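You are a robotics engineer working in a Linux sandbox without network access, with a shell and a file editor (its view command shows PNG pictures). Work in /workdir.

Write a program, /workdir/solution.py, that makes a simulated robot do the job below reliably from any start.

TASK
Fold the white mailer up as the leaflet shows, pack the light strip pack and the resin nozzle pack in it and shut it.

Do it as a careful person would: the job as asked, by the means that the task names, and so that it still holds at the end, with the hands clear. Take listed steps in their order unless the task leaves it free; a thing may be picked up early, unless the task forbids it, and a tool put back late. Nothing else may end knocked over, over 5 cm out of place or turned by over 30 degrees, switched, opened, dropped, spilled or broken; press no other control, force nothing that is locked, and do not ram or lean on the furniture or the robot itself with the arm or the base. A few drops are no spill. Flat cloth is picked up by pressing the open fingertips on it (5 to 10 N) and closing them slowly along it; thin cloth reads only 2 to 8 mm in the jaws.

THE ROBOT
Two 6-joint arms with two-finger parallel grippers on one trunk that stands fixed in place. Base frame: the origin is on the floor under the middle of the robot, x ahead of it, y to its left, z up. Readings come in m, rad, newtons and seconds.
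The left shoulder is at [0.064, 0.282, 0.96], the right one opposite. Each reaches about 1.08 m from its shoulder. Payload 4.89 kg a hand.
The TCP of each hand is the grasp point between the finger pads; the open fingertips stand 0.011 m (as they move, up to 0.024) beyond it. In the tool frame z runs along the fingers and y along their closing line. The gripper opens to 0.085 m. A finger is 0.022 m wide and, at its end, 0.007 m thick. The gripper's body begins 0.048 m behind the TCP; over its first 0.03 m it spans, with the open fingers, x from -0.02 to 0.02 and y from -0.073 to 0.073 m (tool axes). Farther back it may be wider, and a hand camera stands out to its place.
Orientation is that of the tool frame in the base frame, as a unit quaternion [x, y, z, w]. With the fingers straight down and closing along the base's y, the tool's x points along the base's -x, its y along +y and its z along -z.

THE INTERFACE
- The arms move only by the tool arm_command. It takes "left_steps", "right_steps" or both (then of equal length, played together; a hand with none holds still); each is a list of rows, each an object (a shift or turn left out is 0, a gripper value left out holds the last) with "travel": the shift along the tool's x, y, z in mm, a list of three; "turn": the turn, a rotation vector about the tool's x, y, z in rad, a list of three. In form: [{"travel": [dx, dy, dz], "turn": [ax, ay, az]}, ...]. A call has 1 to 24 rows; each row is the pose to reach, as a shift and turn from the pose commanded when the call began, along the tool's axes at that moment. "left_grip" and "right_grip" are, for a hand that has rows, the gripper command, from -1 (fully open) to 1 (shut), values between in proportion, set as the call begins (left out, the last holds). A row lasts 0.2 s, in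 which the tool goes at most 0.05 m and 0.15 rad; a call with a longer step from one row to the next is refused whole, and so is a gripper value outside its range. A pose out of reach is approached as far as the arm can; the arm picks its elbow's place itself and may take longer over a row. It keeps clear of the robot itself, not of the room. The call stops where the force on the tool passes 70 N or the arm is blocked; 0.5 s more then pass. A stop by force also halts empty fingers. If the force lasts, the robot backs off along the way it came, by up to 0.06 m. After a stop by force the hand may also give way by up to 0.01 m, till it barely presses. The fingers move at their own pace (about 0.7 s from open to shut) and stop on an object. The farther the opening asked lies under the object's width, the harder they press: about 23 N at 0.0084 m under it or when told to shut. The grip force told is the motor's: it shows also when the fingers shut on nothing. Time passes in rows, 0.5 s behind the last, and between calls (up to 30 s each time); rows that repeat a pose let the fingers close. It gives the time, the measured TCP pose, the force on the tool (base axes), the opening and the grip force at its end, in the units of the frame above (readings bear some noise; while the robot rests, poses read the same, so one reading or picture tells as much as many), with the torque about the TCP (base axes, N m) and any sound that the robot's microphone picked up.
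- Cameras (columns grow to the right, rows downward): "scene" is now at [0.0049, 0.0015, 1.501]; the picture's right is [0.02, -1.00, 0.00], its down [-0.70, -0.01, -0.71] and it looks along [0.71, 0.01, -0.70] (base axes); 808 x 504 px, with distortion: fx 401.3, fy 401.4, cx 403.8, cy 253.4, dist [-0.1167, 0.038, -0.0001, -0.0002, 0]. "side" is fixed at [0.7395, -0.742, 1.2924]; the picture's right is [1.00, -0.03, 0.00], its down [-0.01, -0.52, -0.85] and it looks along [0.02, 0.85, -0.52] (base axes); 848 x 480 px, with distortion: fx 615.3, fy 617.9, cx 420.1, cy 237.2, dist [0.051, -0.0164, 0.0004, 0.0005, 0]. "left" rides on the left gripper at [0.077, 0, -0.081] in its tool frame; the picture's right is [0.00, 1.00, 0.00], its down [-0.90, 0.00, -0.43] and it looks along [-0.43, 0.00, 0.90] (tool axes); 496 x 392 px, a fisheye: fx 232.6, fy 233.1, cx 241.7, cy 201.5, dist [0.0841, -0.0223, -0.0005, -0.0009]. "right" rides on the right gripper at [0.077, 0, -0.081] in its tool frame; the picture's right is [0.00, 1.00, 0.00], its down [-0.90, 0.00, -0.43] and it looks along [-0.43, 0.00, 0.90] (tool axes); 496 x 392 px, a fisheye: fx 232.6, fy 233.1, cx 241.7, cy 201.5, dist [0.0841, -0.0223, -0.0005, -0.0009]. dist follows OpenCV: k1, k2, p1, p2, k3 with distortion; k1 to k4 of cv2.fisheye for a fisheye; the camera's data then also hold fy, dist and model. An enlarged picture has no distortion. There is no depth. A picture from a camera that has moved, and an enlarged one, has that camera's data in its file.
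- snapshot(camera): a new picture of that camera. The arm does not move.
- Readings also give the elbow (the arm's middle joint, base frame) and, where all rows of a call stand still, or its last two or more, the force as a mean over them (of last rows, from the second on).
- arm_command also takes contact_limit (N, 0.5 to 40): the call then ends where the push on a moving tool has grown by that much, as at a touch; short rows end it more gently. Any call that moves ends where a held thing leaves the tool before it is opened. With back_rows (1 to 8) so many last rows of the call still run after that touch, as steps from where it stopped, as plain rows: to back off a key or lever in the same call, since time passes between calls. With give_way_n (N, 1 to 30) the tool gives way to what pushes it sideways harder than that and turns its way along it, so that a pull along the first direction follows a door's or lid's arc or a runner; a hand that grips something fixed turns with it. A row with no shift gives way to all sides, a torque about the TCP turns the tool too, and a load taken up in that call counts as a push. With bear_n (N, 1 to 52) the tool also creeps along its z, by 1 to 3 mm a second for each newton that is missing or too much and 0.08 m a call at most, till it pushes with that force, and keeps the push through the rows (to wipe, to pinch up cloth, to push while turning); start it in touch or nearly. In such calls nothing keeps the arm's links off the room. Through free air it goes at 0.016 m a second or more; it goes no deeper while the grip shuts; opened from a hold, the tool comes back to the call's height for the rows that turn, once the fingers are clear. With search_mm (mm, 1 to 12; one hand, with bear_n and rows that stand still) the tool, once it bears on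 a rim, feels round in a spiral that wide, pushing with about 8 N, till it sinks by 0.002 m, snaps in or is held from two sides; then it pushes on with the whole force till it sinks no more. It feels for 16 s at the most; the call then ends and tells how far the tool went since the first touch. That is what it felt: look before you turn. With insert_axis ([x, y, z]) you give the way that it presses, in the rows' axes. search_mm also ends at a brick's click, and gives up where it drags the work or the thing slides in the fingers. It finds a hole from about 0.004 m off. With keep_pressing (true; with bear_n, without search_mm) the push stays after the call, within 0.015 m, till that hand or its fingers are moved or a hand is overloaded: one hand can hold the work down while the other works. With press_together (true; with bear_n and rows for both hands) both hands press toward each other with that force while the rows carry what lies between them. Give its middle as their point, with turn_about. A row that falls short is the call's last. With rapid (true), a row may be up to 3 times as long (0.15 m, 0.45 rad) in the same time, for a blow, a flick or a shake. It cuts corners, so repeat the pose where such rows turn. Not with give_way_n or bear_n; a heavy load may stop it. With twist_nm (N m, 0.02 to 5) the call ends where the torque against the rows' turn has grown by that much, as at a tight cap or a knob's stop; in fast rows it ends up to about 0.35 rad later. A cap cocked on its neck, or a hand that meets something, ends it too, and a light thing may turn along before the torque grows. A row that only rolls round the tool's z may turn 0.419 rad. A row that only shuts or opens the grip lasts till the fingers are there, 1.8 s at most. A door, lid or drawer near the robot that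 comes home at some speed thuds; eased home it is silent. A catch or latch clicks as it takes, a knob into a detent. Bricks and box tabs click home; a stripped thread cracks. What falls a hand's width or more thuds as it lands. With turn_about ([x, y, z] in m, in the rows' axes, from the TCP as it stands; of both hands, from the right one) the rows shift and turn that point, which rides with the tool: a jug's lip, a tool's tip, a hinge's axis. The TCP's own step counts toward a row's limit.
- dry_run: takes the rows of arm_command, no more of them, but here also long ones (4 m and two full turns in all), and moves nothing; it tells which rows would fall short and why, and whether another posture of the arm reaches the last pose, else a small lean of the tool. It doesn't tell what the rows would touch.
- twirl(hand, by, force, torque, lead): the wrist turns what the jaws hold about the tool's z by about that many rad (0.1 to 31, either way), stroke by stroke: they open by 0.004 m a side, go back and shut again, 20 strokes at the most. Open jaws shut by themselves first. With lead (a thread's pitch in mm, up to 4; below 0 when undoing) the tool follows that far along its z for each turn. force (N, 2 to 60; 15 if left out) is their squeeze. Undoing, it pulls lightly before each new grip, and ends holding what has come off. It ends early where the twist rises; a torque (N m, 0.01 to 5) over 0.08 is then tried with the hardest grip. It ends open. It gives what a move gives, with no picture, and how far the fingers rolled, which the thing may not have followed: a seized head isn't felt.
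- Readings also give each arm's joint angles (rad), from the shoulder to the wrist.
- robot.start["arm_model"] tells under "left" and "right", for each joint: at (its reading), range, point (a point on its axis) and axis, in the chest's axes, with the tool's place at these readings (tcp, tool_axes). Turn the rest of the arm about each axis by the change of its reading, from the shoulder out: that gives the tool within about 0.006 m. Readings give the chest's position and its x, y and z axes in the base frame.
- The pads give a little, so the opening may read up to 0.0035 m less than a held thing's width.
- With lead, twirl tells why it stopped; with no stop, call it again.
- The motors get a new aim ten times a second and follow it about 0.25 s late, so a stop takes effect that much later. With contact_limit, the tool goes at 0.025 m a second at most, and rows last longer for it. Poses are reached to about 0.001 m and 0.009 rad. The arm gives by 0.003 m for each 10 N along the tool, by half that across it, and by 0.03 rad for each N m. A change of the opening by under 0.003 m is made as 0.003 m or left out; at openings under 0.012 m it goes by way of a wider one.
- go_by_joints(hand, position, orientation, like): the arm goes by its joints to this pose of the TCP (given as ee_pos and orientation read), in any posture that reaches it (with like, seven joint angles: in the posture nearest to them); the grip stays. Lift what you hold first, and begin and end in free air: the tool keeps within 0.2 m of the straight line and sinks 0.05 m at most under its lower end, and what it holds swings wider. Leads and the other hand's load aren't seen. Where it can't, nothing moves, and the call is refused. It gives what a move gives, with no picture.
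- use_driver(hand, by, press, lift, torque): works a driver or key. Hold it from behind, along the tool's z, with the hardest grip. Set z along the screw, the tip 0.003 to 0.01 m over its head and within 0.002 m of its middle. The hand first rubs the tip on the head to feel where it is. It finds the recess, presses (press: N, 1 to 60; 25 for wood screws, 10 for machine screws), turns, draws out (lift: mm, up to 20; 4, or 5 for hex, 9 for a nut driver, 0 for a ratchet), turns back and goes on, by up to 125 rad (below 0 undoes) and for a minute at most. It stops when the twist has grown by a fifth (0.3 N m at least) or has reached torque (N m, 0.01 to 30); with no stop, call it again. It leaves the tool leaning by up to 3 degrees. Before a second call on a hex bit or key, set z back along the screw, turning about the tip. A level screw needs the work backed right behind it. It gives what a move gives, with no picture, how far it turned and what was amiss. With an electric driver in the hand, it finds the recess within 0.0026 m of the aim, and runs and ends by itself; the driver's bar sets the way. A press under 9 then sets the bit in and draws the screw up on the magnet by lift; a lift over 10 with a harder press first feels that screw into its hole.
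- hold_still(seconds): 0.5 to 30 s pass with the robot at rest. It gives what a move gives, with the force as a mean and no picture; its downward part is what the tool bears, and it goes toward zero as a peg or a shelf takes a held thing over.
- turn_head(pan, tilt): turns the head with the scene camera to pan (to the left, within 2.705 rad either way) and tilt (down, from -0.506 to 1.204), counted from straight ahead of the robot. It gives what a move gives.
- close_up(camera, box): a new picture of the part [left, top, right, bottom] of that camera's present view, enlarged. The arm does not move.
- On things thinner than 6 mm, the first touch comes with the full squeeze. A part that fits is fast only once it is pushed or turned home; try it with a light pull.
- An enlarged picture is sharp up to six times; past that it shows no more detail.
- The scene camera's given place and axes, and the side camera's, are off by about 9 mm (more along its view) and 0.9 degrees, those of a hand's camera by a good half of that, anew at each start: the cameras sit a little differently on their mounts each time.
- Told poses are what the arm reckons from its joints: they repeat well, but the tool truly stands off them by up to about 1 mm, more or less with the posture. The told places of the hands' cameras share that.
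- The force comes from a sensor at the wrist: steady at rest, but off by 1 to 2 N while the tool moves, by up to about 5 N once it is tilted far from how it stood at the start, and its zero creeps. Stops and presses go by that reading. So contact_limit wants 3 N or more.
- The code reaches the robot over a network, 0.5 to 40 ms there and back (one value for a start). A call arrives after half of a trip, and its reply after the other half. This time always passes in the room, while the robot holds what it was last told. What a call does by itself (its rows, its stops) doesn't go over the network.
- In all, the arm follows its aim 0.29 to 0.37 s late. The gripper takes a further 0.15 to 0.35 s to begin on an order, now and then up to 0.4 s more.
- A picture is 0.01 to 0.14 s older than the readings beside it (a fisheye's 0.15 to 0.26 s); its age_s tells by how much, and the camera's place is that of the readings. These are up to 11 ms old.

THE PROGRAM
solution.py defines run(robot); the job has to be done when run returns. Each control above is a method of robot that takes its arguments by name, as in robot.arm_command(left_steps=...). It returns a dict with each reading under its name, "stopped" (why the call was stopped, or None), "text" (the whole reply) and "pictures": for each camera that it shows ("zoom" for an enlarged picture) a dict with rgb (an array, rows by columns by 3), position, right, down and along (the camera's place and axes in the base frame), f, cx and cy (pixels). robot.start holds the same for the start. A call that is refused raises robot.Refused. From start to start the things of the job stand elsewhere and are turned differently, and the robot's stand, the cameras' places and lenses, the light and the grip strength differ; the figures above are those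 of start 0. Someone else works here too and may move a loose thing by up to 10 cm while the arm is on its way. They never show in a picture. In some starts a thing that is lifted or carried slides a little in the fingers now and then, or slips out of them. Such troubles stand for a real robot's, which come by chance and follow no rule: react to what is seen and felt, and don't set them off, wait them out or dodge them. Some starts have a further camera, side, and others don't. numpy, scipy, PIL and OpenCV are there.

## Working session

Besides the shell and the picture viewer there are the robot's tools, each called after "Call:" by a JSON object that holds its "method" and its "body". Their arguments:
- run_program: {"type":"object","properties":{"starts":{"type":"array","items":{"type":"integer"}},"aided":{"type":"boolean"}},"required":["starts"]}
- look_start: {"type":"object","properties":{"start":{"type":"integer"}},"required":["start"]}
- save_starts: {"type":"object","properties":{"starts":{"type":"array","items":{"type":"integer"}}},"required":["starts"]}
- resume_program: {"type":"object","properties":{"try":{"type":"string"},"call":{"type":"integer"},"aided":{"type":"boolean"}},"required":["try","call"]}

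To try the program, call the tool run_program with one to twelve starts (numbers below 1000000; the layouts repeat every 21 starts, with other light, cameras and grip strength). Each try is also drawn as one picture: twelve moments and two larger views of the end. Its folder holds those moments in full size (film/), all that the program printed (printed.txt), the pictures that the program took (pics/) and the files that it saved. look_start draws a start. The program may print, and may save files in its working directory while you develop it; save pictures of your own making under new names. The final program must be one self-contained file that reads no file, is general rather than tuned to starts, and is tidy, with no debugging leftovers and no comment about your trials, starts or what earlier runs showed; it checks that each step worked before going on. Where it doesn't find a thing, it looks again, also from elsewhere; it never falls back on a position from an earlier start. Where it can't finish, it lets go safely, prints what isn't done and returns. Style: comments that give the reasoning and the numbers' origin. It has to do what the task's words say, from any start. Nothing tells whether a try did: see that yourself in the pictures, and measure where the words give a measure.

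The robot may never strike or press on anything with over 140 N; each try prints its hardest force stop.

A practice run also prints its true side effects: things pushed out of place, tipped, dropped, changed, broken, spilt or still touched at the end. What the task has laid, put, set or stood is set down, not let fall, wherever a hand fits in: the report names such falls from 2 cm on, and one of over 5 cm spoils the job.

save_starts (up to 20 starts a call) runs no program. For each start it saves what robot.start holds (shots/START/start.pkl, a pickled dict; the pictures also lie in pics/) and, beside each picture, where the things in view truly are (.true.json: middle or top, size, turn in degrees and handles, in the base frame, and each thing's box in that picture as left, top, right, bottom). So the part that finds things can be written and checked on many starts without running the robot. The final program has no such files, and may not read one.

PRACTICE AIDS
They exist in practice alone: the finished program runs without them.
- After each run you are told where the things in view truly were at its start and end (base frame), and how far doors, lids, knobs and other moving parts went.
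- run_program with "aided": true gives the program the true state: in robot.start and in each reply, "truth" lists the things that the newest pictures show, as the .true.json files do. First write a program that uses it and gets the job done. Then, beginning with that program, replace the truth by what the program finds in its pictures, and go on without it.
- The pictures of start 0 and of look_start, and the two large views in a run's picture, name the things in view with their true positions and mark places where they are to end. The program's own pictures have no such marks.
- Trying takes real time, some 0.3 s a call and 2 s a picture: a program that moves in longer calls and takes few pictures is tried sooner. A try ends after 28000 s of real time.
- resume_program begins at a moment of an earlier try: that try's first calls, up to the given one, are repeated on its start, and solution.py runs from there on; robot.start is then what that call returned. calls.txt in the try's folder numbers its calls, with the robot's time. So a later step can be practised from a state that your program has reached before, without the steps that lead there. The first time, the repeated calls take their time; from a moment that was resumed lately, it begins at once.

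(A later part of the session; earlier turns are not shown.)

```bash
cd /workdir && cat src/b_vision.py
```

```text
# ------------------------------------------------------------------------------------------------
# The mailer's shape: measured on enlarged pictures of the flat blank, scaled by its known size.
# u runs to the right, v from the base's middle toward the lid; creases lie in the card's mid-plane.

def panel_table():
    """Each panel's parent, a point on its crease, the crease's axis and its outline when flat."""
    def both_halves(half):
        return half + [(-u, v) for u, v in reversed(half)]

    panels = {
        "base": (None, 54 * V, -U, both_halves([(88.2, -54), (88.2, 54)])),
        "front": ("base", -54 * V, -U, both_halves([(84.8, -113.2), (84.8, -54)])),
        "back": ("base", 54 * V, U, both_halves([(84.8, 54), (84.8, 113.2)])),
        "lid": ("back", 113.2 * V, U, both_halves([(77.1, 113.2), (77.1, 217.5)])),
        "tuck": ("lid", 217.5 * V, U, both_halves([(72.2, 217.5), (72.2, 250), (66.3, 264.4), (52, 270.3)])),
    }
    ear = [(84.8, 57.2), (130.3, 57.3), (134.2, 61.3), (134.2, 94.7), (109.3, 109), (84.8, 111.6)]
    wing = [(77.1, 114.5), (88.7, 118), (100.6, 125.8), (114.5, 141.6), (126.5, 160), (126.5, 193.2), (77.1, 210.3)]
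    for side, hand in HAND.items():
        for name, parent, outline in (
                ("front ear", "front", [(u, -v) for u, v in ear]), ("back ear", "back", ear), ("wing", "lid", wing),
                ("wall", "base", [(88.2, -54), (93, -55.4), (147.1, -55.4), (147.1, 55.4), (93, 55.4), (88.2, 54)]),
                ("top", f"{hand} wall", [(147.1, -51.5), (154.1, -51.5), (154.1, 51.5), (147.1, 51.5)]),
                ("inner", f"{hand} top", [(154.1, -51.5), (210.1, -48.2), (210.1, 48.2), (154.1, 51.5)])):
            panels[f"{hand} {name}"] = (parent, side * outline[0][0] * U, -side * V,
                                        [(side * u, v) for u, v in outline])
    return panels


def sides_of(outline):
    """Start, end and outward normal of each side of a convex outline."""
    start = np.array(outline, float)
    end = np.roll(start, -1, axis=0)
    normal = (end - start) @ [[0, -1], [1, 0]]
    normal *= (np.sign(((start - start.mean(0)) * normal).sum(1)) / np.linalg.norm(normal, axis=1))[:, None]
    return start, end, normal


PANELS = panel_table()
SIDES = [sides_of(panel[3]) for panel in PANELS.values()]


def within(index, points):
    start, _, normal = SIDES[index]
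    return (points[:, :2] @ normal.T < (start * normal).sum(1)).all(1)


def edge_table():
    """Points 4 mm apart along all outlines: panel, place, outward normal and whether the card is cut there."""
    outlines = [(index, 1, sides) for index, sides in enumerate(SIDES)]
    for u in (-81.2, 81.2):
        for v in (-28, 28):
            slot = [(u - 2.25, v - 11.3), (u + 2.25, v - 11.3), (u + 2.25, v + 11.3), (u - 2.25, v + 11.3)]
            outlines.append((0, -1, sides_of(slot)))
    rows = []
    for index, sense, sides in outlines:
        for start, end, normal in zip(*sides):
            count = max(1, int(np.linalg.norm(end - start) / 4))
            rows += [(index, sense, *(start + (end - start) * (k + 0.5) / count), 0, *(sense * normal), 0)
                     for k in range(count)]
    rows = np.array(rows)
    point, outward, slot = rows[:, 2:5], rows[:, 5:8], rows[:, 1] < 0
    crease = np.any([within(index, point + outward) for index in range(len(SIDES))], axis=0)
    return rows[:, 0].astype(int), point, outward, slot | ~crease, slot


EDGE_PANEL, EDGE_POINT, EDGE_OUTWARD, EDGE_CUT, EDGE_SLOT = edge_table()


def carried_by(crease):
    """Which edge points move when this crease is folded."""
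    names = [crease]
    for name, panel in PANELS.items():
        if panel[0] in names:
            names.append(name)
    return np.isin(EDGE_PANEL, [list(PANELS).index(name) for name in names])


class Mailer:
    """The mailer as it stands: the frame of its base, and the degrees by which each crease is folded."""

    def __init__(self, frame, angles):
        placed = {None: (frame.axes, frame.point(Z * CARD / 2))}
        for name, (parent, pivot, axis, _) in PANELS.items():
            axes, origin = placed[parent]
            fold = turn(axis, angles.get(name, 0))
            placed[name] = axes @ fold, origin + axes @ (pivot - fold @ pivot)
        self.axes, self.origins = (np.array([placed[name][k] for name in PANELS]) for k in (0, 1))

    def outlines(self):
        return [origin + sides[0] @ axes[:, :2].T for origin, axes, sides in zip(self.origins, self.axes, SIDES)]

    def edge_points(self, face):
        """The edge points on the inner (face = 1) or outer (-1) face of the card."""
        flat = EDGE_POINT + np.outer(face, Z) * CARD / 2
        return self.origins[EDGE_PANEL] + np.einsum("nij,nj->ni", self.axes[EDGE_PANEL], flat)

    def first_hit(self, eye, points):
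        """How far the sight line through each point runs till it meets card, as a share of the way there."""
        nearest = np.full(len(points), np.inf)
        for index, (origin, axes) in enumerate(zip(self.origins, self.axes)):
            start, way = (eye - origin) @ axes, (points - eye) @ axes
            share = -start[2] / (way[:, 2] + 1e-9)
            # A point that lies buried in this panel is hidden as well.
            share[(np.abs(start[2] + way[:, 2]) < 1) & within(index, start + way)] = 0.998
            nearest = np.where(within(index, start + share[:, None] * way), np.minimum(nearest, share), nearest)
        return nearest

    def edges(self, camera):
        """Where the picture has to step from white card to something darker, and in which direction.

        That is so against the background, and also against other card where the brown cut shows.
        """
        normal = self.axes[EDGE_PANEL, :, 2]
        outward = np.einsum("nij,nj->ni", self.axes[EDGE_PANEL], EDGE_OUTWARD)
        sight = camera.position - self.edge_points(0 * EDGE_PANEL)
        sight /= np.linalg.norm(sight, axis=1)[:, None]
        face = np.sign((normal * sight).sum(1))
        points = self.edge_points(face)
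        cut_shows = EDGE_CUT & ((outward * sight).sum(1) > 0.3)
        along = np.cross(normal, outward)
        across = np.cross(along, sight)
        across *= np.sign((across * (outward - normal * (face * cut_shows)[:, None])).sum(1))[:, None]
        end_on = np.linalg.norm(across, axis=1) < 0.3
        in_view = self.first_hit(camera.position, points) > 0.999
        against_room = np.isinf(self.first_hit(camera.position, points + 3 * across))
        pixels = camera.project(points)
        tangent = camera.project(points + along) - pixels
        step = tangent @ [[0, -1], [1, 0]] / np.linalg.norm(tangent, axis=1)[:, None]
        step *= np.sign(((camera.project(points + across) - pixels) * step).sum(1))[:, None]
        shown = in_view & ~end_on & (cut_shows | against_room | EDGE_SLOT) & camera.shows(pixels)
        return shown, face, pixels, step


# ------------------------------------------------------------------------------------------------
# Seeing

class Camera:
    """A picture and its camera. `error` corrects the mount: three turns (degrees), three shifts (mm)."""

    def __init__(self, picture, error):
        self.picture = picture
        axes = np.column_stack([picture["right"], picture["down"], picture["along"]])
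        self.position = 1000 * np.array(picture["position"]) + axes @ error[3:]
        self.axes = axes @ Rotation.from_rotvec(np.radians(error[:3])).as_matrix()

    def project(self, points):
        x, y, z = np.moveaxis((points - self.position) @ self.axes, -1, 0)
        picture, k = self.picture, self.picture.get("dist", np.zeros(4))
        radius = np.hypot(x, y) + 1e-9
        if picture.get("model") == "fisheye":
            angle = np.arctan2(radius, z)
            scale = angle * np.polyval([k[3], k[2], k[1], k[0], 1], angle ** 2) / radius
        else:
            z = np.maximum(z, 1)
            scale = np.polyval([k[1], k[0], 1], (radius / z) ** 2) / z
        return np.stack([picture["cx"] + picture["f"] * x * scale,
                         picture["cy"] + picture.get("fy", picture["f"]) * y * scale], axis=-1)

    def shows(self, pixels):
        inside = ((pixels > 5) & (pixels < np.array(self.picture["rgb"].shape[1::-1]) - 6)).all(-1)
        if "hands" in self.picture:
            inside &= sample(self.picture["hands"], np.atleast_3d(pixels.T).T).reshape(inside.shape) == 0
        return inside

    def whiteness(self, pixels):
        """The weakest colour channel: high on white card, low on the table and on all that is coloured."""
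        if "white" not in self.picture:
            self.picture["white"] = cv2.GaussianBlur(self.picture["rgb"].min(2).astype("f4"), (0, 0), 0.6)
        return sample(self.picture["white"], pixels)

    def drop_to(self, height, points):
        """Where the sight lines through these points meet a level plane."""
        way = points - self.position
        return self.position + way * ((height - self.position[2]) / way[..., 2:])


def sample(image, pixels):
    return cv2.remap(image, pixels.astype("f4"), None, cv2.INTER_LINEAR, borderMode=cv2.BORDER_REPLICATE)


def paint_block(camera, image, pose, x, y, z, colour):
    """Paints over what a block hides that spans these ranges of a tool's axes."""
    corners = np.array([(a, b, c) for a in x for b in y for c in z])
    hull = cv2.convexHull(camera.project(pose[0] + corners @ pose[1].T).clip(-3000, 3000).astype("i4"))
    cv2.fillConvexPoly(image, hull, colour)


def plan_grid(low, high, height, cell):
    x, y = np.meshgrid(np.arange(low[0], high[0], cell), np.arange(low[1], high[1], cell), indexing="ij")
    return np.stack([x, y, np.full(x.shape, height)], axis=-1)


def find_steps(camera, pixels, step, reach):
    """The offset (pixels) of the best step from bright to dark across each edge, and its strength (0 to 1)."""
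    offsets = np.arange(-reach - 1.5, reach + 1.6, 0.5)
    line = pixels[:, None] + offsets[:, None] * step[:, None]
    # Averaging along the edge evens out the flutes that show in the cut.
    profile = sum(camera.whiteness(line + k * step[:, None, ::-1] * [1, -1]) for k in (-1.5, 0, 1.5)) / 3
    fall = profile[:, :-4] - profile[:, 4:]
    offsets = offsets[2:-2]
    best = 1 + (fall * (1 - 0.4 * (offsets / offsets[-1]) ** 2))[:, 1:-1].argmax(1)
    before, peak, after = (fall[np.arange(len(fall)), best + k] for k in (-1, 0, 1))
    offset = offsets[best] + np.clip(0.25 * (after - before) / np.maximum(2 * peak - before - after, 1e-3), -0.5, 0.5)
    white = np.percentile(camera.picture["white"], 97)
    return offset, np.clip(peak / (0.12 * white) - 0.5, 0, 1)


def agreement(camera, mailer, part=True, reach=2):
    """How many of the expected edges are in the picture, and how many were expected."""
    shown, _, pixels, step = mailer.edges(camera)
    shown &= part
    return (find_steps(camera, pixels[shown], step[shown], reach)[1].sum(), shown.sum()) if shown.any() else (0, 0)


def fit(scenes, start, spread, reaches):
    """Adjusts parameters till the edges fit. `scenes` turns them into (camera, mailer) pairs.

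    `spread` is how far each may be off at the outset; the search narrows through `reaches` (pixels).
    """
    start, spread = np.array(start, float), np.array(spread, float)
    shift = np.zeros(len(start))
    for reach in reaches:
        slopes, misses, strengths = [], [], []
        nudged = [scenes(start + spread * (shift + 0.01 * row)) for row in np.eye(len(start))]
        for k, (camera, mailer) in enumerate(scenes(start + spread * shift)):
            shown, face, pixels, step = mailer.edges(camera)
            if shown.any():
                offset, strength = find_steps(camera, pixels[shown], step[shown], reach)
                moved = np.array([pairs[k][0].project(pairs[k][1].edge_points(face)) for pairs in nudged]) - pixels
                slopes.append((moved * step).sum(-1).T[shown] / 0.01)
                misses.append(offset)
                strengths.append(strength)
        if not slopes:
            break
        slope, miss, strength = map(np.concatenate, (slopes, misses, strengths))
        change = np.zeros(len(start))
        for scale in np.geomspace(reach, max(0.6, reach / 6), 6):
            # Fingers and shadows make false edges: what does not agree with the rest loses its weight.
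            weighted = slope.T * strength / (1 + ((miss - slope @ change) / scale) ** 2) ** 2 / scale ** 2
            change = np.linalg.solve(weighted @ slope + np.eye(len(start)), weighted @ miss - shift)
        shift += change
    return start + spread * shift


def search_mailer(camera, near, angles, radius, yaws, cell=3):
    """Tries the mailer's silhouette at all places within `radius` of a frame, at each yaw."""
    half = 150
    corner = near.origin[:2] - radius - half * cell
    grid = plan_grid(corner, 2 * near.origin[:2] - corner, near.origin[2], cell)
    pixels = camera.project(grid)
    plan = camera.whiteness(pixels)
    plan[~camera.shows(pixels)] = np.median(plan)
    best = -np.inf, near
    for yaw in yaws:
        shape = np.zeros((2 * half, 2 * half), "u1")
        for outline in Mailer(Frame(near.origin, yaw), angles).outlines():
            cells = (camera.drop_to(near.origin[2], outline) - near.origin)[:, 1::-1] / cell + half
            cv2.fillConvexPoly(shape, np.round(cells).astype("i4"), 1)
        outside = cv2.dilate(shape, np.ones((13, 13), "u1")) - shape
        inside = shape - cv2.erode(shape, np.ones((13, 13), "u1"))
        contrast = cv2.matchTemplate(plan, (inside / inside.sum() - outside / outside.sum()).astype("f4"), cv2.TM_CCORR)
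        if contrast.max() > best[0]:
            row, column = np.unravel_index(contrast.argmax(), contrast.shape)
            best = contrast.max(), Frame(grid[row + half, column + half], yaw)
    return best[1]


def spot_blank(camera, height):
    """The place in the head's view that looks most like the flat blank."""
    centre = camera.drop_to(height, camera.position + camera.axes[:, 2])
    return search_mailer(camera, Frame(centre, 0), {}, 420, range(0, 360, 5))


def first_fit(picture, near, error):
    """Fits the flat blank's place together with the head camera's mount, which alone scales it by up to 3 %.

    Returns the share of the edges that fit, the place and the mount's error.
    """
    def scene(x):
        return Camera(picture, x[3:]), Mailer(Frame([*x[:2], near.origin[2]], x[2]), {})

    x = fit(lambda x: [scene(x)], [*near.origin[:2], near.yaw, *error], [25, 25, 4] + [0.9] * 3 + [12] * 3,
            (24, 20, 14, 8, 5, 3, 2))
    found, expected = agreement(*scene(x))
    return found / max(expected, 60), Frame([*x[:2], near.origin[2]], x[2]), x[3:]


def table_grey(camera, blank):
    """The table's colour in this camera, taken 15 mm outside the flat blank's edges."""
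    points = blank.edge_points(0 * EDGE_PANEL) + 15 * EDGE_OUTWARD @ blank.axes[0].T
    pixels = camera.project(points)
    bare = np.isinf(blank.first_hit(camera.position, points)) & camera.shows(pixels)
    return np.median(sample(camera.picture["rgb"], pixels[None, bare])[0], axis=0) + 1.0


def table_turn(camera, centre):
    """The degrees by which the table about this point is turned in the base frame.

    Its edges and the mat's all run the same way: summed along that way, the steps in the picture stand
    out most. The white leaflets stand askew, and are left out.
    """
    grid = plan_grid((-350, -500), (500, 500), 0, 3)
    white = camera.picture["rgb"].min(2)
    white = cv2.dilate((white > 0.8 * np.percentile(white, 99)).astype("u1"), np.ones((7, 7), "u1"))

    def score(yaw):
        pixels = camera.project(Frame(centre, yaw).point(grid))
        light, seen = np.log(camera.whiteness(pixels) + 10), camera.shows(pixels) & (sample(white, pixels) == 0)
        return ((np.clip(light[2:] - light[:-2], -0.15, 0.15) * (seen[2:] & seen[:-2])).sum(1) ** 2).sum()

    rough = max(np.degrees(np.arctan2(centre[1], centre[0])) + np.arange(-35, 35), key=score)
    return max(rough + np.arange(-1, 1, 0.1), key=score)


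class Table(Frame):
    """The room to work in: the table's front and right edges, the mat's edge and the leaflet's foot.

    They are given in the base frame turned square to the table: x across its front edge, y along it.
    """

    def __init__(self, head, hand, box):
        def plan_view(camera):
            """What this camera sees of the grid beside the blank, and in which colours against the table's."""
            covered = np.zeros(camera.picture["rgb"].shape[:2], "u1")
            for outline in blank.outlines():
                cv2.fillConvexPoly(covered, np.round(camera.project(outline)).astype("i4"), 1)
            pixels = camera.project(self.point(grid))
            seen = camera.shows(pixels) & (sample(cv2.dilate(covered, np.ones((9, 9), "u1")), pixels) == 0)
            colours = cv2.GaussianBlur(sample(camera.picture["rgb"], pixels).astype("f4") + 1, (5, 1), 0)
            return seen, *np.moveaxis(np.log(colours / table_grey(camera, blank)), 2, 0)

        super().__init__(box.origin * Z, table_turn(head, box.origin))
        blank, near = Mailer(box, {}), self.local(box.origin)
        grid = plan_grid(near[:2] - [330, 750], near[:2] + 450, 0, 1.5)
        x, y, self.left = grid[:, 0, 0], grid[0, :, 1], grid[0, -1, 1]

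        # An upper arm may hide the purple mat's edge from the head, but not from the hand.
        for camera in (hand, head):
            seen, red, green, blue = plan_view(camera)
            purple = (seen & (blue - green > 0.25) & (red > green) & (blue > -0.7)).sum(0) > 60
            self.left = y[purple].min(initial=self.left)
        band = (y < self.left - 15) & (y > self.left - 500)

        # The top is lighter than the table's front face: coming toward the robot, that is the first long step.
        plain = seen & (np.abs(blue - red) < 0.3)
        light = (red + green + blue) / 3
        step = np.clip(light[4:] - light[:-4], 0, 0.4) * (plain[4:] & plain[:-4])
        votes = step[:, band].mean(1) * (x[2:-2] < near[0] + 60)
        if votes.max() < 0.04:
            raise Trouble("the table's front edge is not in view")
        last = np.flatnonzero(votes > 0.6 * votes.max())[-1]
        self.front = x[max(last - 5, 0) + votes[max(last - 5, 0):last + 1].argmax() + 2]

        # To the right of the blank, the table ends at the first change of tint that runs along all of it.
        tint = (blue - red)[np.abs(x - self.front - 180) < 160]
        votes = np.abs(np.median(tint[:, 8:] - tint[:, :-8], axis=0)) * (y[4:-4] < near[1] - 260)
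        self.right = y[np.flatnonzero(votes >= min(0.07, votes.max()))[-1] + 2]

        white = (seen & (light > 0.45))[:, band].mean(1) > 0.22
        self.back = x[white & (x > self.front + 300)].min(initial=x[-1])
        self.corners = self.point(list(product((self.front, self.back), (self.left, self.right), [0])))

    def place(self, x, y, swing=0):
        """A frame on the table whose v axis points away from the front edge, or `swing` degrees left of that."""
        return Frame(self.point((x, y, 0)), self.yaw - 90 + swing)

    def inside(self, points):
        """How far these points lie inside the free part of the table's top."""
        x, y, _ = np.atleast_2d(self.local(points)).T
        return np.min([x - self.front, self.back - x, y - self.right, self.left - y])

    def headroom(self, balls):
        """How far an arm's balls keep from the table, the leaflets, what stands to the right, and the robot's stand."""
        x, y, z = np.moveaxis(self.local(balls), -1, 0)
        # A counter, 135 mm higher than the table, begins 185 mm to its right; bottles stand well back on it.
        gaps = [np.maximum(self.front - x, z), np.maximum(self.back - x, z - 300) - 10,
                np.maximum(y - self.right + 185, z - 135) - 45, np.maximum(y - self.right + 270, z - 330) - 10,
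                np.maximum(balls[..., 0] - 160, balls[..., 2] - 800)]
        return (np.min(gaps, axis=0) - LINKS).min()


# The packs are cartons of 84 x 48 x 17 mm.
PACK = np.array([(u, v, z) for u in (-24, 24) for v in (-42, 42) for z in (0, 17)], float)
PACK_RIM = np.array([(u, v, 0) for u in (-24, 24) for v in (-42, 0, 42)], float)
PACKS = ("light strip pack", "resin nozzle pack")
# The range of hue (degrees) and the least saturation: blue print, orange print and yellow cloth.
COLOURS = {"light strip pack": (200, 232, 0.28), "resin nozzle pack": (10, 34, 0.36), "duster": (38, 62, 0.4)}


def coloured(camera, name, grey):
    """Which pixels have this thing's colour, once the light's cast is taken out with the table's grey."""
    balanced = cv2.GaussianBlur(camera.picture["rgb"] * (grey.mean() / grey), (0, 0), 0.7).astype("f4")
    hue, saturation, value = cv2.split(cv2.cvtColor(balanced, cv2.COLOR_RGB2HSV))
    low, high, least = COLOURS[name]
    return ((hue > low) & (hue < high) & (saturation > least) & (value > 0.3 * grey.mean())).astype("u1")


def find_packs(camera, name, grey, height):
    """Frames (v along the pack) that fit patches of the pack's colour, each with its misfit in mm."""
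    mm_per_pixel = 0.9 * (height - camera.position[2]) / camera.axes[2, 2] / camera.picture["f"]
    # The white label splits the colour in two; 22 mm of closing joins the halves.
    join = np.ones((int(22 / mm_per_pixel) | 1,) * 2, "u1")
    colour = cv2.morphologyEx(coloured(camera, name, grey), cv2.MORPH_OPEN, np.ones((3, 3), "u1"))
    count, labels = cv2.connectedComponents(cv2.morphologyEx(colour, cv2.MORPH_CLOSE, join))
    directions = np.column_stack(cos_sin(np.arange(0, 360, 7.5)))
    found = []
    for label in range(1, count):
        pixels = np.argwhere(labels == label)[:, ::-1]
        if not 1200 < len(pixels) * mm_per_pixel ** 2 < 9000:
            continue
        extent = (pixels @ directions.T).max(0) + 0.5

        def misfit(place):
            corners = camera.project(Frame([*place[:2], height], place[2]).point(PACK))
            return ((corners @ directions.T).max(0) - extent) * mm_per_pixel

        picture = camera.picture
        sight = camera.axes @ np.r_[pixels.mean(0) - [picture["cx"], picture["cy"]], picture["f"]]
        middle = camera.drop_to(height + 8, camera.position + sight)
        best = min((least_squares(misfit, [*middle[:2], yaw], loss="soft_l1") for yaw in (0, 45, 90, 135)),
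                   key=lambda result: result.cost)
        found.append((np.sqrt(np.mean(best.fun ** 2)), Frame([*best.x[:2], height], best.x[2])))
    return sorted(found, key=lambda pair: pair[0])


class Eyes:
    """Takes the pictures, and keeps what is known of how the cameras sit on their mounts."""

    def __init__(self, hands):
        self.hands = hands
        self.errors = {name: np.zeros(6) for name in ("scene", *HAND.values())}
        self.greys = {}
        self.wide = None

    def shot(self, name):
        picture = self.hands.robot.snapshot(camera=name)["pictures"][name]
        picture["rgb"] = np.array(picture["rgb"], order="C")
        if name != "scene":
            return Camera(picture, self.errors[name])
        self.wide = picture
        return self.past_arms(picture)

    def zoom(self, points):
        """An enlarged scene picture of these points."""
        pixels = Camera(self.wide, self.errors["scene"]).project(points)
        size = np.array(self.wide["rgb"].shape[1::-1])
        # 14 pixels of margin are 35 mm on the table; enlarging past six times shows nothing more.
        half = size / 2 * np.clip(((np.ptp(pixels, axis=0) + 28) / size).max(), 1 / 6, 1)
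        middle = np.clip((pixels.min(0) + pixels.max(0)) / 2, half, size - half)
        box = [int(edge) for edge in np.r_[middle - half, middle + half]]
        return self.past_arms(self.hands.robot.close_up(camera="scene", box=box)["pictures"]["zoom"])

    def past_arms(self, picture):
        """The scene camera with this picture, and the parts of it marked that the arms hide."""
        camera = Camera(picture, self.errors["scene"])
        picture["hands"] = np.zeros(picture["rgb"].shape[:2], "u1")
        circle = np.column_stack(cos_sin(np.arange(0, 360, 30)))
        for side in HAND:
            pose, span = self.hands.pose(side), self.hands.opening(side) / 2 + 13
            # Fingers, linkage, body and hand camera are taken as blocks.
            for x, y, z in (((-12, 12), span, (24, -20)), ((-22, 22), 70, (-20, -100)),
                            ((-55, 42), 42, (-90, -190)), ((60, 100), 16, (-80, -118))):
                paint_block(camera, picture["hands"], pose, x, (-y, y), z, 255)
            for centre, radius in zip(arm_shape(side, [pose]).links[0], LINKS + 10):
                # A ball hides what its outline, seen from the camera, encloses.
                sight = unit(centre - camera.position)
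                across = unit(np.cross(sight, Z))
                ring = centre + radius * circle @ [across, np.cross(sight, across)]
                if sight @ camera.axes[:, 2] > 0.55:
                    cv2.fillConvexPoly(picture["hands"], camera.project(ring).astype("i4"), 255)
        return camera


def track(camera, box, folds, creases):
    """Fits the mailer's place and folds, beginning with the last ones. `creases` may have moved far.

    Returns the share of the expected edges that the picture bears out, the place and the folds.
    """
    def refine(box, folds, names, spread, reaches):
        def state(x):
            return Frame([*x[:2], box.origin[2]], x[2]), {**folds, **dict(zip(names, x[3:]))}

        start = [*box.origin[:2], box.yaw, *(folds[name] for name in names)]
        return state(fit(lambda x: [(camera, Mailer(*state(x)))], start, spread + [1.5] * len(names), reaches))

    box, folds = refine(box, folds, [], [6, 6, 3], (16, 12, 8, 4))
    for crease in creases:
        def score(angle):
            found, expected = agreement(camera, Mailer(box, {**folds, crease: angle}), carried_by(crease), 3)
            # Without clear evidence, as behind a hand, the crease stays where it was expected.
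            return found - 0.4 * expected - np.interp(abs(angle - folds[crease]), (0, 10, 25, 170), (0, 0.3, 5, 8))

        folds = {**folds, crease: max(np.arange(-40, 131, 2.0), key=score)}
    box, folds = refine(box, folds, list(folds), [2, 2, 1], (8, 6, 4, 3, 2))
    found, expected = agreement(camera, Mailer(box, folds))
    return found / max(expected, 60), box, folds
```

```bash
cd /workdir && sed -n 280,345p src/c_bench.py; cat dev/build.py; cat dev/aid.py; ls dev
```

```text
    # ---- choosing where to work

    def arm_room(self, frame, stages):
        """The least room (mm) that the arms have in these stages of work, with the mailer in this frame."""
        room = []
        for side, poses, hold in stages:
            arms = [arm_shape(side, [frame.pose(pose, side) for pose in poses])]
            if hold:
                arms.append(arm_shape(-side, [frame.pose(held(hold, 20), -side)]))
                room.append(between_arms(*arms))
            room += [min(self.table.headroom(arm.links), *arm.stretch, *arm.limits) for arm in arms]
        return min(room)

    def station(self, ways, skew=None, carried=()):
        """Shifts the mailer till there is room for one of these ways (lists of stages), and tells for which.

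        With `skew`, it has to lie at the table's edge, square to within so many degrees.
        The table has to be under its middle, under each hold and under the points `carried`.
        """
        table = self.table

        def rooms(frame):
            off_mat = table.left - 4 - table.local(frame.point(lying))[:, 1].max()
            for way in ways:
                pressed = [np.multiply(hold.point, (-side, 1, 0)) for side, _, hold in way if hold]
                room = min(off_mat, 5 * (table.inside(frame.point([-7 * V, *pressed, *carried])) - 10))
                yield room if room < 0 else min(room, self.arm_room(frame, way))

        def best_place():
            """Of the places with 20 mm of room, the squarest and nearest to edge and mat; else the roomiest."""
            aheads, swings = ([0], [0]) if skew else (range(0, 101, 20), range(-75, 76, 15))
            grid = product(aheads, range(-135, 400, 15), swings)
            best = 0, None
            for ahead, aside, swing in sorted(grid, key=lambda row: np.abs(row) @ (0.5, 1, 4)):
                frame = table.place(table.front + EDGE + ahead, table.left - 238 - aside, swing)
                best = max(best, (max(rooms(frame)), frame), key=lambda pair: pair[0])
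                if best[0] > 20:
                    break
            if best[1] is None:
                raise Trouble("there is no place on the table where both arms can do this")
            note('  goal', (table.local(best[1].origin) - [table.front, table.left, 0])[:2], round(best[1].yaw - table.yaw + 90), np.array(list(rooms(best[1]))))  #dev
            return best[1]

        goal = None
        for _ in range(12):
            planned = self.box
            self.survey()
            lying = np.vstack(Mailer(Frame(0 * Z, 0), self.folds).outlines())
            lying = lying[lying[:, 2] < 10]
            room = np.array(list(rooms(self.box)))
            at_edge = self.box.near(table.place(table.front + EDGE, table.local(self.box.origin)[1]), 3.5, skew or 0)
            if room.max() > 0 and (at_edge or not skew):
                note('  station', (table.local(self.box.origin) - [table.front, table.left, 0])[:2], '%.1f' % wrap(self.box.yaw - table.yaw + 90), room)  #dev
                return np.minimum(room, 8).argmax()
            if goal is None:
                goal, planned = best_place(), self.box
            # Even on a short way the card lags up to 6 mm and 2 degrees behind the hand: the next move allows for it.
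            self.shift(Frame(goal.origin + np.clip(planned.origin - self.box.origin, -6, 6),
                             goal.yaw + np.clip(wrap(planned.yaw - self.box.yaw), -2, 2)))
        raise Trouble("the mailer does not follow the hand")

    # ---- shifting the mailer

    def shift(self, goal):
        """One move toward this place, or of a pack that is in the way."""
"""build.py final | dev [NAME=VALUE ...] [state.pkl] [extra.py]"""
import sys,glob
src=''.join(open(f).read() for f in sorted(glob.glob('/workdir/src/*.py')))
if sys.argv[1]=='final': src=''.join(l for l in src.splitlines(True) if not l.rstrip().endswith('#dev'))
else:
    src+=open('/workdir/dev/aid.py').read()
    for a in sys.argv[2:]:
        if a.endswith('.pkl'): src+='RESUME.append(%r)\n'%open(a,'rb').read()
        elif a.endswith('.py'): src+=open('/workdir/dev/'+a).read()
        else: src+=a+'\n'
open('/workdir/solution.py','w').write(src)
compile(src,'solution.py','exec')


# ================================ development hooks ================================
import pickle, time
np.set_printoptions(precision=1, suppress=True, linewidth=200)
RESUME = []
QUIET = False
SHORT = {'front wall': 'front', 'back wall': 'back', 'lid': 'lid', 'tuck flap': 'tuck'}
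for s_ in ('right ', 'left '):
    for a_, b_ in (('front ear', 'front ear'), ('back ear', 'back ear'), ('lid wing', 'wing'), ('outer wall', 'wall'), ('wall top', 'top'), ('inner wall', 'inner')):
        SHORT[s_ + a_] = s_ + b_
def ab(n): return n if ' ' not in n else n[0].upper() + {'front ear': 'fe', 'back ear': 'be', 'wing': 'wing', 'wall': 'out', 'top': 'top', 'inner': 'in'}[n.split(' ', 1)[1]]
def t_angles(T): return {SHORT[t['name'][13:]]: t['now'] for t in T if 'now' in t and t['name'][13:] in SHORT}
def t_thing(T, name='white mailer'):
    for t in T:
        if t['name'] == name: return t
ARM_MODEL = {'left': {'at': [-0.03421, 0.32201, 0.0, 1.42384, 1.74411, 1.56765, -0.03264], 'range': [[-2.96706, 2.96706], [-1.65806, 1.95477], [0.0, 0.0], [0.03491, 2.86234], [-1.15192, 4.76475], [-2.96706, 2.96706], [-3.05433, 3.05433]], 'point': [[0.06, 0.42, 0.0], [0.0647, 0.2821, 0.0], [0.0647, 0.2821, 0.0], [0.1947, 0.4176, 0.4031], [0.5805, 0.4308, 0.3348], [0.5848, 0.3038, 0.3348], [0.6846, 0.3069, 0.2346]], 'axis': [[0.0, 0.0, -1.0], [-0.0341, 0.9994, 0.0], [0.0, 0.0, 0.0], [-0.0341, 0.9994, 0.0], [0.0341, -0.9994, 0.0], [0.9994, 0.0341, -0.0019], [0.0018, 0.0032, 1.0]], 'slides': [False, False, False, False, False, False, False], 'tcp': [0.6843, 0.3065, 0.0926], 'tool_axes': [[-1.0, -0.0015, 0.0018], [-0.0015, 1.0, -0.0032], [-0.0018, -0.0032, -1.0]]}, 'right': {'at': [-0.12095, 0.29339, 0.0, 1.65667, 1.94883, 1.57149, -0.1206], 'range': [[-2.96706, 2.96706], [-1.65806, 1.95477], [0.0, 0.0], [0.03491, 2.86234], [-1.15192, 4.76475], [-2.96706, 2.96706], [-3.05433, 3.05433]], 'point': [[0.06, -0.42, 0.0], [0.0766, -0.283, 0.0], [0.0766, -0.283, 0.0], [0.1828, -0.4279, 0.4068], [0.5443, -0.4718, 0.2617], [0.5597, -0.3457, 0.2617], [0.6588, -0.3579, 0.1616]], 'axis': [[0.0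, 0.0, 1.0], [0.1206, 0.9927, 0.0], [0.0, 0.0, 0.0], [0.1206, 0.9927, 0.0], [-0.1206, -0.9927, 0.0], [-0.9927, 0.1206, 0.0012], [-0.0013, -0.0006, -1.0]], 'slides': [False, False, False, False, False, False, False], 'tcp': [0.6586, -0.3579, 0.0195], 'tool_axes': [[-1.0, 0.0004, 0.0013], [0.0004, 1.0, -0.0006], [-0.0013, -0.0006, -1.0]]}}
class Proxy:
    def __init__(s, r): s.r = r; s.start = {'arm_model': ARM_MODEL, **r.start}; s.Refused = r.Refused; s.n = 0; s.T = r.start.get('truth', []); s.t0 = time.time()
    def __getattr__(s, k):
        f = getattr(s.r, k)
        def g(**a):
            s.n += 1; r = f(**a)
            if k in ('snapshot', 'close_up'): s.T = r.get('truth', [])
            return r
        return g
def note(*a):
    with open('full.log', 'a') as f: print(*a, file=f)
def keep(kind, **d):
    with open('data.pkl', 'ab') as f: pickle.dump((kind, d), f)
def slim(p):
    p = {k: v for k, v in p.items() if k != 'white'}
    p['rgb'] = cv2.imencode('.png', p['rgb'])[1]
    if 'hands' in p: p['hands'] = cv2.imencode('.png', p['hands'])[1]
    return p
def truth_text(self, box):
    T = self.hands.robot.T; m = t_thing(T); A = t_angles(T)
    d = '' if m is None else ' box %s %.0f t%s' % (box.local(np.array(m['centre']) * 1000).round().astype(int), wrap(m['yaw'] - box.yaw), m['tilt'])
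    old = getattr(self, 'old', {}); ch = {k: v for k, v in A.items() if abs(v - old.get(k, 0)) >= 1.5}
    self.old = {**old, **ch}
    return d + ' ' + ' '.join(f'{ab(k)}={v:.0f}' for k, v in ch.items())
def _log(self, tag, side=RIGHT):
    H = self.hands; p, R = self.box.local_pose(H.pose(side), side); w = H.opening(side)
    F = self.box.axes.T @ H.force(side) * [side, 1, 1]
    if not QUIET: self.eyes.zoom(self.box.point([(-200, -110, 0), (200, 110, 220)]))
    note(f"  {tag}: #{H.robot.n} t={H.reply['time_s']:.0f}", (p + R @ [0, 0, tip_depth(w)]).round().astype(int), 'F', F.round().astype(int), 'w%.0f' % w + ('' if QUIET else truth_text(self, self.box)))
def _seen(self, camera, creases, box, folds, share):
    T = self.hands.robot.T; A = t_angles(T)
    keep('look', n=self.hands.robot.n, pic=slim(camera.picture), error=self.eyes.errors['scene'], box=(self.box.origin, self.box.yaw), folds=dict(self.folds), creases=creases, truth=T)
    err = ' '.join(f'{ab(k)}:{folds[k]:.0f}/{A.get(k, np.nan):.0f}' for k in folds if k in creases or abs(folds[k] - A.get(k, folds[k])) > 5)
    note(f'  look #{self.hands.robot.n} {share:.2f} moved', self.box.local(box.origin)[:2].round().astype(int), '%.1f' % (box.yaw - self.box.yaw), '|' + truth_text(self, box), '|', err)
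def _calibrated(self, pictures, first, x, scenes):
    keep('cal', pics=[slim(p) for p in pictures], first=slim(first.picture), x=x, truth=self.hands.robot.T)
    note('  calibrated', x[:4], np.round(x[4:], 2).tolist(), ['%.2f' % (a / max(b, 1)) for a, b in (agreement(*p) for p in scenes(x))], truth_text(self, Frame(x[:3], x[3])))
def _pack_seen(self, camera, name, height, found):
    t = t_thing(self.hands.robot.T, name); H = self.hands
    keep('pack', n=H.robot.n, pic=slim(camera.picture), error=self.eyes.errors[HAND[self.lead]], name=name, height=height, grey=self.eyes.greys[HAND[self.lead]], truth=t, pose=H.pose(self.lead))
    s = '' if t is None else 'true %s %.0f t%s' % (self.box.local(np.array(t['centre']) * 1000).round(), wrap(t['yaw'] - self.box.yaw - 90, 180), t['tilt'])
    note(f'  {name} #{H.robot.n}', s, ['%.1f %s %.0f' % (m, self.box.local(f.origin)[:2], wrap(f.yaw - self.box.yaw, 180)) for m, f in found[:2]])
def _begins(self, name):
    H = self.hands; e = self.eyes
    st = dict(name=name, time=H.reply['time_s'], n=H.robot.n, box=(self.box.origin, self.box.yaw), folds=self.folds, unsure=self.unsure, table=self.table and vars(self.table), errors=e.errors, greys=e.greys,
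              wide=e.wide and {**{k: v for k, v in e.wide.items() if k != 'white'}, 'rgb': e.wide['rgb'].shape}, aim=H.aim, clicks=(H.clicks, self.clicks_before), old=getattr(self, 'old', {}),
              turn=self.turn, lead=self.lead, loose={k: (f.origin, f.yaw) for k, f in self.loose.items()})
    pickle.dump(st, open('state_%d.pkl' % H.robot.n, 'wb'))
    note(f"== {name} #{H.robot.n} t={H.reply['time_s']:.0f} real {time.time() - H.robot.t0:.0f}", st['table'] and {k: round(float(v), 1) for k, v in st['table'].items() if np.ndim(v) == 0} if 'front and' in name else '')
def _resumed(self, steps):
    if not RESUME: return steps
    st = min(map(pickle.loads, RESUME), key=lambda st: sum(np.linalg.norm(st['aim'][s][0] - self.hands.pose(s)[0]) for s in HAND) + abs(st.get('time', self.hands.reply['time_s']) - self.hands.reply['time_s']))
    self.hands.robot.n = st['n']; self.box = Frame(*st['box']); self.folds = st['folds']; self.unsure = st.get('unsure', set()); self.old = st['old']
    self.hands.clicks, self.clicks_before = st.get('clicks', (0, {}))
    if st['table']: self.table = Table.__new__(Table); vars(self.table).update(st['table'])
    self.turn, self.lead, self.loose = st['turn'], st['lead'], {k: Frame(*f) for k, f in st['loose'].items()}
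    e = self.eyes; e.errors = st['errors']; e.greys = st['greys']; e.wide = st['wide'] and {**st['wide'], 'rgb': np.zeros(st['wide']['rgb'], 'u1')}; self.hands.aim = st['aim']
    steps = self.steps()
    return steps[[n for n, _ in steps].index(st['name']):]
def _troubled(self):
    import traceback, sys
    note('TROUBLE', sys.exc_info()[1], [f'{f.name}:{f.lineno}' for f in traceback.extract_tb(sys.exc_info()[2])][1:])
    if self.eyes.wide: self.log('trouble')
    self.count = getattr(self, 'count', 0) + 1
    if self.count > MAX_TROUBLES: raise SystemExit
MAX_TROUBLES = 1
def setup(robot):
    p = Proxy(robot); job = Job(p); job.resumed(job.steps()); H = job.hands
    H.aim = {s: H.pose(s) for s in HAND}
    return p, job, H
def true_box(job):
    job.eyes.zoom(job.box.point([(-200, -110, 0), (200, 110, 220)])); m = t_thing(job.hands.robot.T)
    job.box = Frame([m['centre'][0]*1000, m['centre'][1]*1000, 730], m['yaw'])
def fine(job, tag, side):
    H = job.hands; p, R = job.box.local_pose(H.pose(side), side); w = H.opening(side)
    F = job.box.axes.T @ H.force(side) * [side, 1, 1]
    job.eyes.zoom(job.box.point([(-200, -110, 0), (200, 110, 220)])); A = t_angles(H.robot.T)
    o, t, i = (A.get(f'{HAND[side]} {n}', np.nan) for n in ('wall', 'top', 'inner'))
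    tab = np.array([88.2, 1.4]) + 58.9 * np.array(cos_sin(o)) + 7 * np.array(cos_sin(o + t)) + 59.2 * np.array(cos_sin(o + t + i))
    note(f"  {tag}: #{H.robot.n}", (p + R @ [0, 0, tip_depth(w)]).round(1), 'F', F.round().astype(int), 'w%.1f g%.1f' % (w, H.read(side, 'grip_force')), 'out %.1f top %.1f in %.1f' % (o, t, i), 'tab', tab.round(1),
         'fe %.0f be %.0f front %.1f back %.1f' % tuple(A.get(k, np.nan) for k in (f'{HAND[side]} front ear', f'{HAND[side]} back ear', 'front', 'back')))
Bench.fine = fine
Bench.log = _log; Bench.seen = _seen; Bench.calibrated = _calibrated; Bench.pack_seen = _pack_seen; Bench.begins = _begins; Bench.resumed = _resumed; Bench.troubled = _troubled
Bench.touched = lambda self, p, w: note('  felt %.1f w%.0f' % ((p[0] + p[1] @ [0, 0, tip_depth(w)])[2] - CARD, w))
_call = Hands.call
def _logged_call(self, rows, openings, options):
    why = _call(self, rows, openings, options)
    heard = re.findall('heard:.*', self.reply['text'])
    if heard: note('    #%d' % self.robot.n, heard)
    with open('calls.log', 'a') as f:
        extra = [l for l in self.reply['text'].split('\n') if not re.match(r'(left_|right_|time_s|chest|head|truth|(left|right) joints allow)', l)]
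        f.write('#%d t=%.1f %s n=%d %s %s e=%s F=%s | %s\n' % (self.robot.n, self.reply['time_s'], list(rows), len(next(iter(rows.values()))), openings, {k: v for k, v in options.items() if k != 'insert_axis'},
                [(self.pose(s)[0] - self.aim[s][0]).round(1).tolist() for s in rows], [self.force(s).round().tolist() for s in HAND], ' '.join(extra)[:400]))
    return why
Hands.call = _logged_call
_run = run
def run(robot):
    p = Proxy(robot)
    try: _run(p)
    except SystemExit: pass
    note('END #%d real %.0f' % (p.n, time.time() - p.t0))
aid.py
build.py
camlib.py
chk.py
dry.py
dus.py
e1.py
e2.py
e3.py
e4.py
e5.py
e6.py
e7.py
fake.py
fk.py
fk2.py
geo.py
jit.py
layouts.pkl
lg.sh
m1.py
m2.py
m3.py
m4.py
m5.py
m6.py
m7.py
m8.py
plan.py
reg.py
sheet.py
simclear.py
top.py
vlib.py
x1.py
x2.py
x3.py
x4.py
x5.py
x6.py
x7.py
x8.py
x9.py
xd.py
xe.py
xfix.py
xg1.py
xg2.py
xg3.py
xg4.py
xg5.py
xl.py
xlib.py
xp.py
```

```bash
cd /workdir && ls runs | tail -50 | tr '\n' ' '; echo; cat dev/vlib.py | head -40; for d in runs/0[678]*; do if [ -f $d/full.log ]; then echo "$(basename $d) $(grep -E 'calibrated|felt' $d/full.log | head -14 | awk '/calibrated/{printf "C%s ", $4} /felt/{if ($3=="w86"||$3=="w85"||$3=="w84"||$3=="w87") printf "%s ", $2}')"; fi; done | awk 'NF>2' | tail -45
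```

```text
080_start41 080_start62 080_start9 081_start9 082_start9 083_start9 084_start9 085_start17 085_start20 085_start41 085_start62 086_start30 086_start51 086_start72 086_start9 087_start9 088_start9 089_start9 090_start9 091_start300 091_start301 091_start302 091_start303 091_start304 091_start305 091_start306 091_start307 091_start308 091_start309 091_start310 091_start311 092_start309 093_start309 094_start309 095_start309 096_start309 097_start309 098_start309 099_start312 099_start313 099_start314 099_start315 099_start316 099_start317 099_start318 099_start319 099_start320 099_start321 099_start322 099_start323 
import sys,glob,pickle,json,time,numpy as np,cv2
sys.path.insert(0,'/workdir/dev')
exec(''.join(open(f).read() for f in sorted(glob.glob('/workdir/src/*.py'))))
np.set_printoptions(precision=2,suppress=True,linewidth=200)
def overlay(cam,m,k=1.0,reach=2):
    im=cv2.resize(cam.picture['rgb'][...,::-1],None,fx=k,fy=k,interpolation=cv2.INTER_CUBIC).copy()
    sh,f,px,st=m.edges(cam); off,s=find_steps(cam,px[sh],st[sh],reach)
    for p,q in zip(px[sh],s): cv2.circle(im,tuple(int(v) for v in np.round(((p+0.5)*k-0.5)*8)),10,(0,200,0) if q>0.5 else (0,0,255),-1,cv2.LINE_AA,3)
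    return im
def true_frame(T):
    # averages all flat panel centres for finer resolution
    m=[t for t in T if t['name']=='white mailer'][0]; c=np.array(m['centre'])*1000
    loc={'inner wall':(183.0,0),'wall top':(150.6,0),'outer wall':(117.6,0)}
    P=[(0,0)];Q=[c[:2]]
    for t in T:
        n=t['name'].replace('white mailer ','')
        if abs(t.get('now',9))>2: continue
        p={'front wall':(0,-83.6),'back wall':(0,83.6),'lid':(0,165.35),'tuck flap':(0,243.9)}.get(n)
        for k,v in loc.items():
            if n.endswith(k): p=(v[0]*(1 if n.startswith('right') else -1),0)
        if p: P.append(p);Q.append(np.array(t['centre'][:2])*1000)
    P=np.array(P,float)@[1,1j];Q=np.array(Q)@[1,1j]
    if len(P)<3: return Frame([*c[:2],730],m['yaw'])
    r=((Q-Q.mean())*(P-P.mean()).conj()).sum(); r/=abs(r); o=Q.mean()-r*P.mean()
    return Frame([o.real,o.imag,730],np.degrees(np.angle(r)))
def stream(r):
    f=open(f'/workdir/runs/{r}/data.pkl','rb'); out=[]
    while True:
        try: out.append(pickle.load(f))
        except EOFError: return out
def fat(p):
    p=dict(p); p['rgb']=cv2.imdecode(p['rgb'],1)
    if 'hands' in p: p['hands']=cv2.imdecode(p['hands'],0)
    return p
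def pic(r,n):
    p=json.load(open(f'/workdir/runs/{r}/pics/{n}.json')); p['rgb']=cv2.imread(f'/workdir/runs/{r}/pics/{n}.png')[...,::-1].copy(); return p
069_start105 C732.8 733.0 732.9 C730.4 
069_start106 C-133.1 732.7 732.6 C-104.7 
069_start107 C730.7 732.8 732.7 C729.6 
069_start108 C728.6 733.5 733.2 C728.8 
069_start109 C731.1 732.8 732.6 C730.7 
069_start115 C728.7 732.9 C729.3 
069_start117 C730.3 732.6 732.6 732.5 C730.1 
069_start118 C729.7 732.5 732.8 732.6 C727.6 
069_start119 C732.5 732.4 732.4 732.4 732.4 C728.5 
069_start120 C730.4 732.9 C731.1 
075_start0 C731.1 732.2 732.3 732.2 732.1 C732.1 
075_start11 C730.1 732.4 732.6 732.5 732.4 732.4 732.5 732.5 732.6 732.5 732.5 732.6 732.5 732.5 
075_start19 C-118.8 732.3 732.4 732.5 732.2 732.4 C731. 
075_start20 C733.9 732.6 732.5 732.6 732.5 732.6 732.6 732.5 732.9 732.7 732.8 732.5 732.7 732.6 
075_start3 C727.7 731.1 731.2 731.5 731.5 C731.2 
075_start41 C732.3 732.8 732.7 C730. 
077_start0 C731. 732.4 732.0 732.2 C731. 
077_start11 C729.5 732.5 732.3 732.4 732.7 732.5 C731.9 
077_start20 C735. 732.4 732.4 C734.3 
077_start41 C732.4 732.9 732.6 C733.1 
080_start20 C733.1 732.5 732.5 C733.8 
080_start41 C732.2 732.7 732.8 C731.5 
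080_start62 C733. 733.6 733.3 C733.2 
080_start9 C731.8 732.4 731.9 732.3 732.5 732.6 732.3 732.3 C731.1 732.3 732.4 732.5 732.4 732.4 
082_start9 C732.2 732.0 
085_start17 C732.1 732.3 732.3 732.2 C732.3 
085_start41 C731.9 733.1 732.5 C731.1 
085_start62 C733.4 733.3 733.1 C733.7 
```

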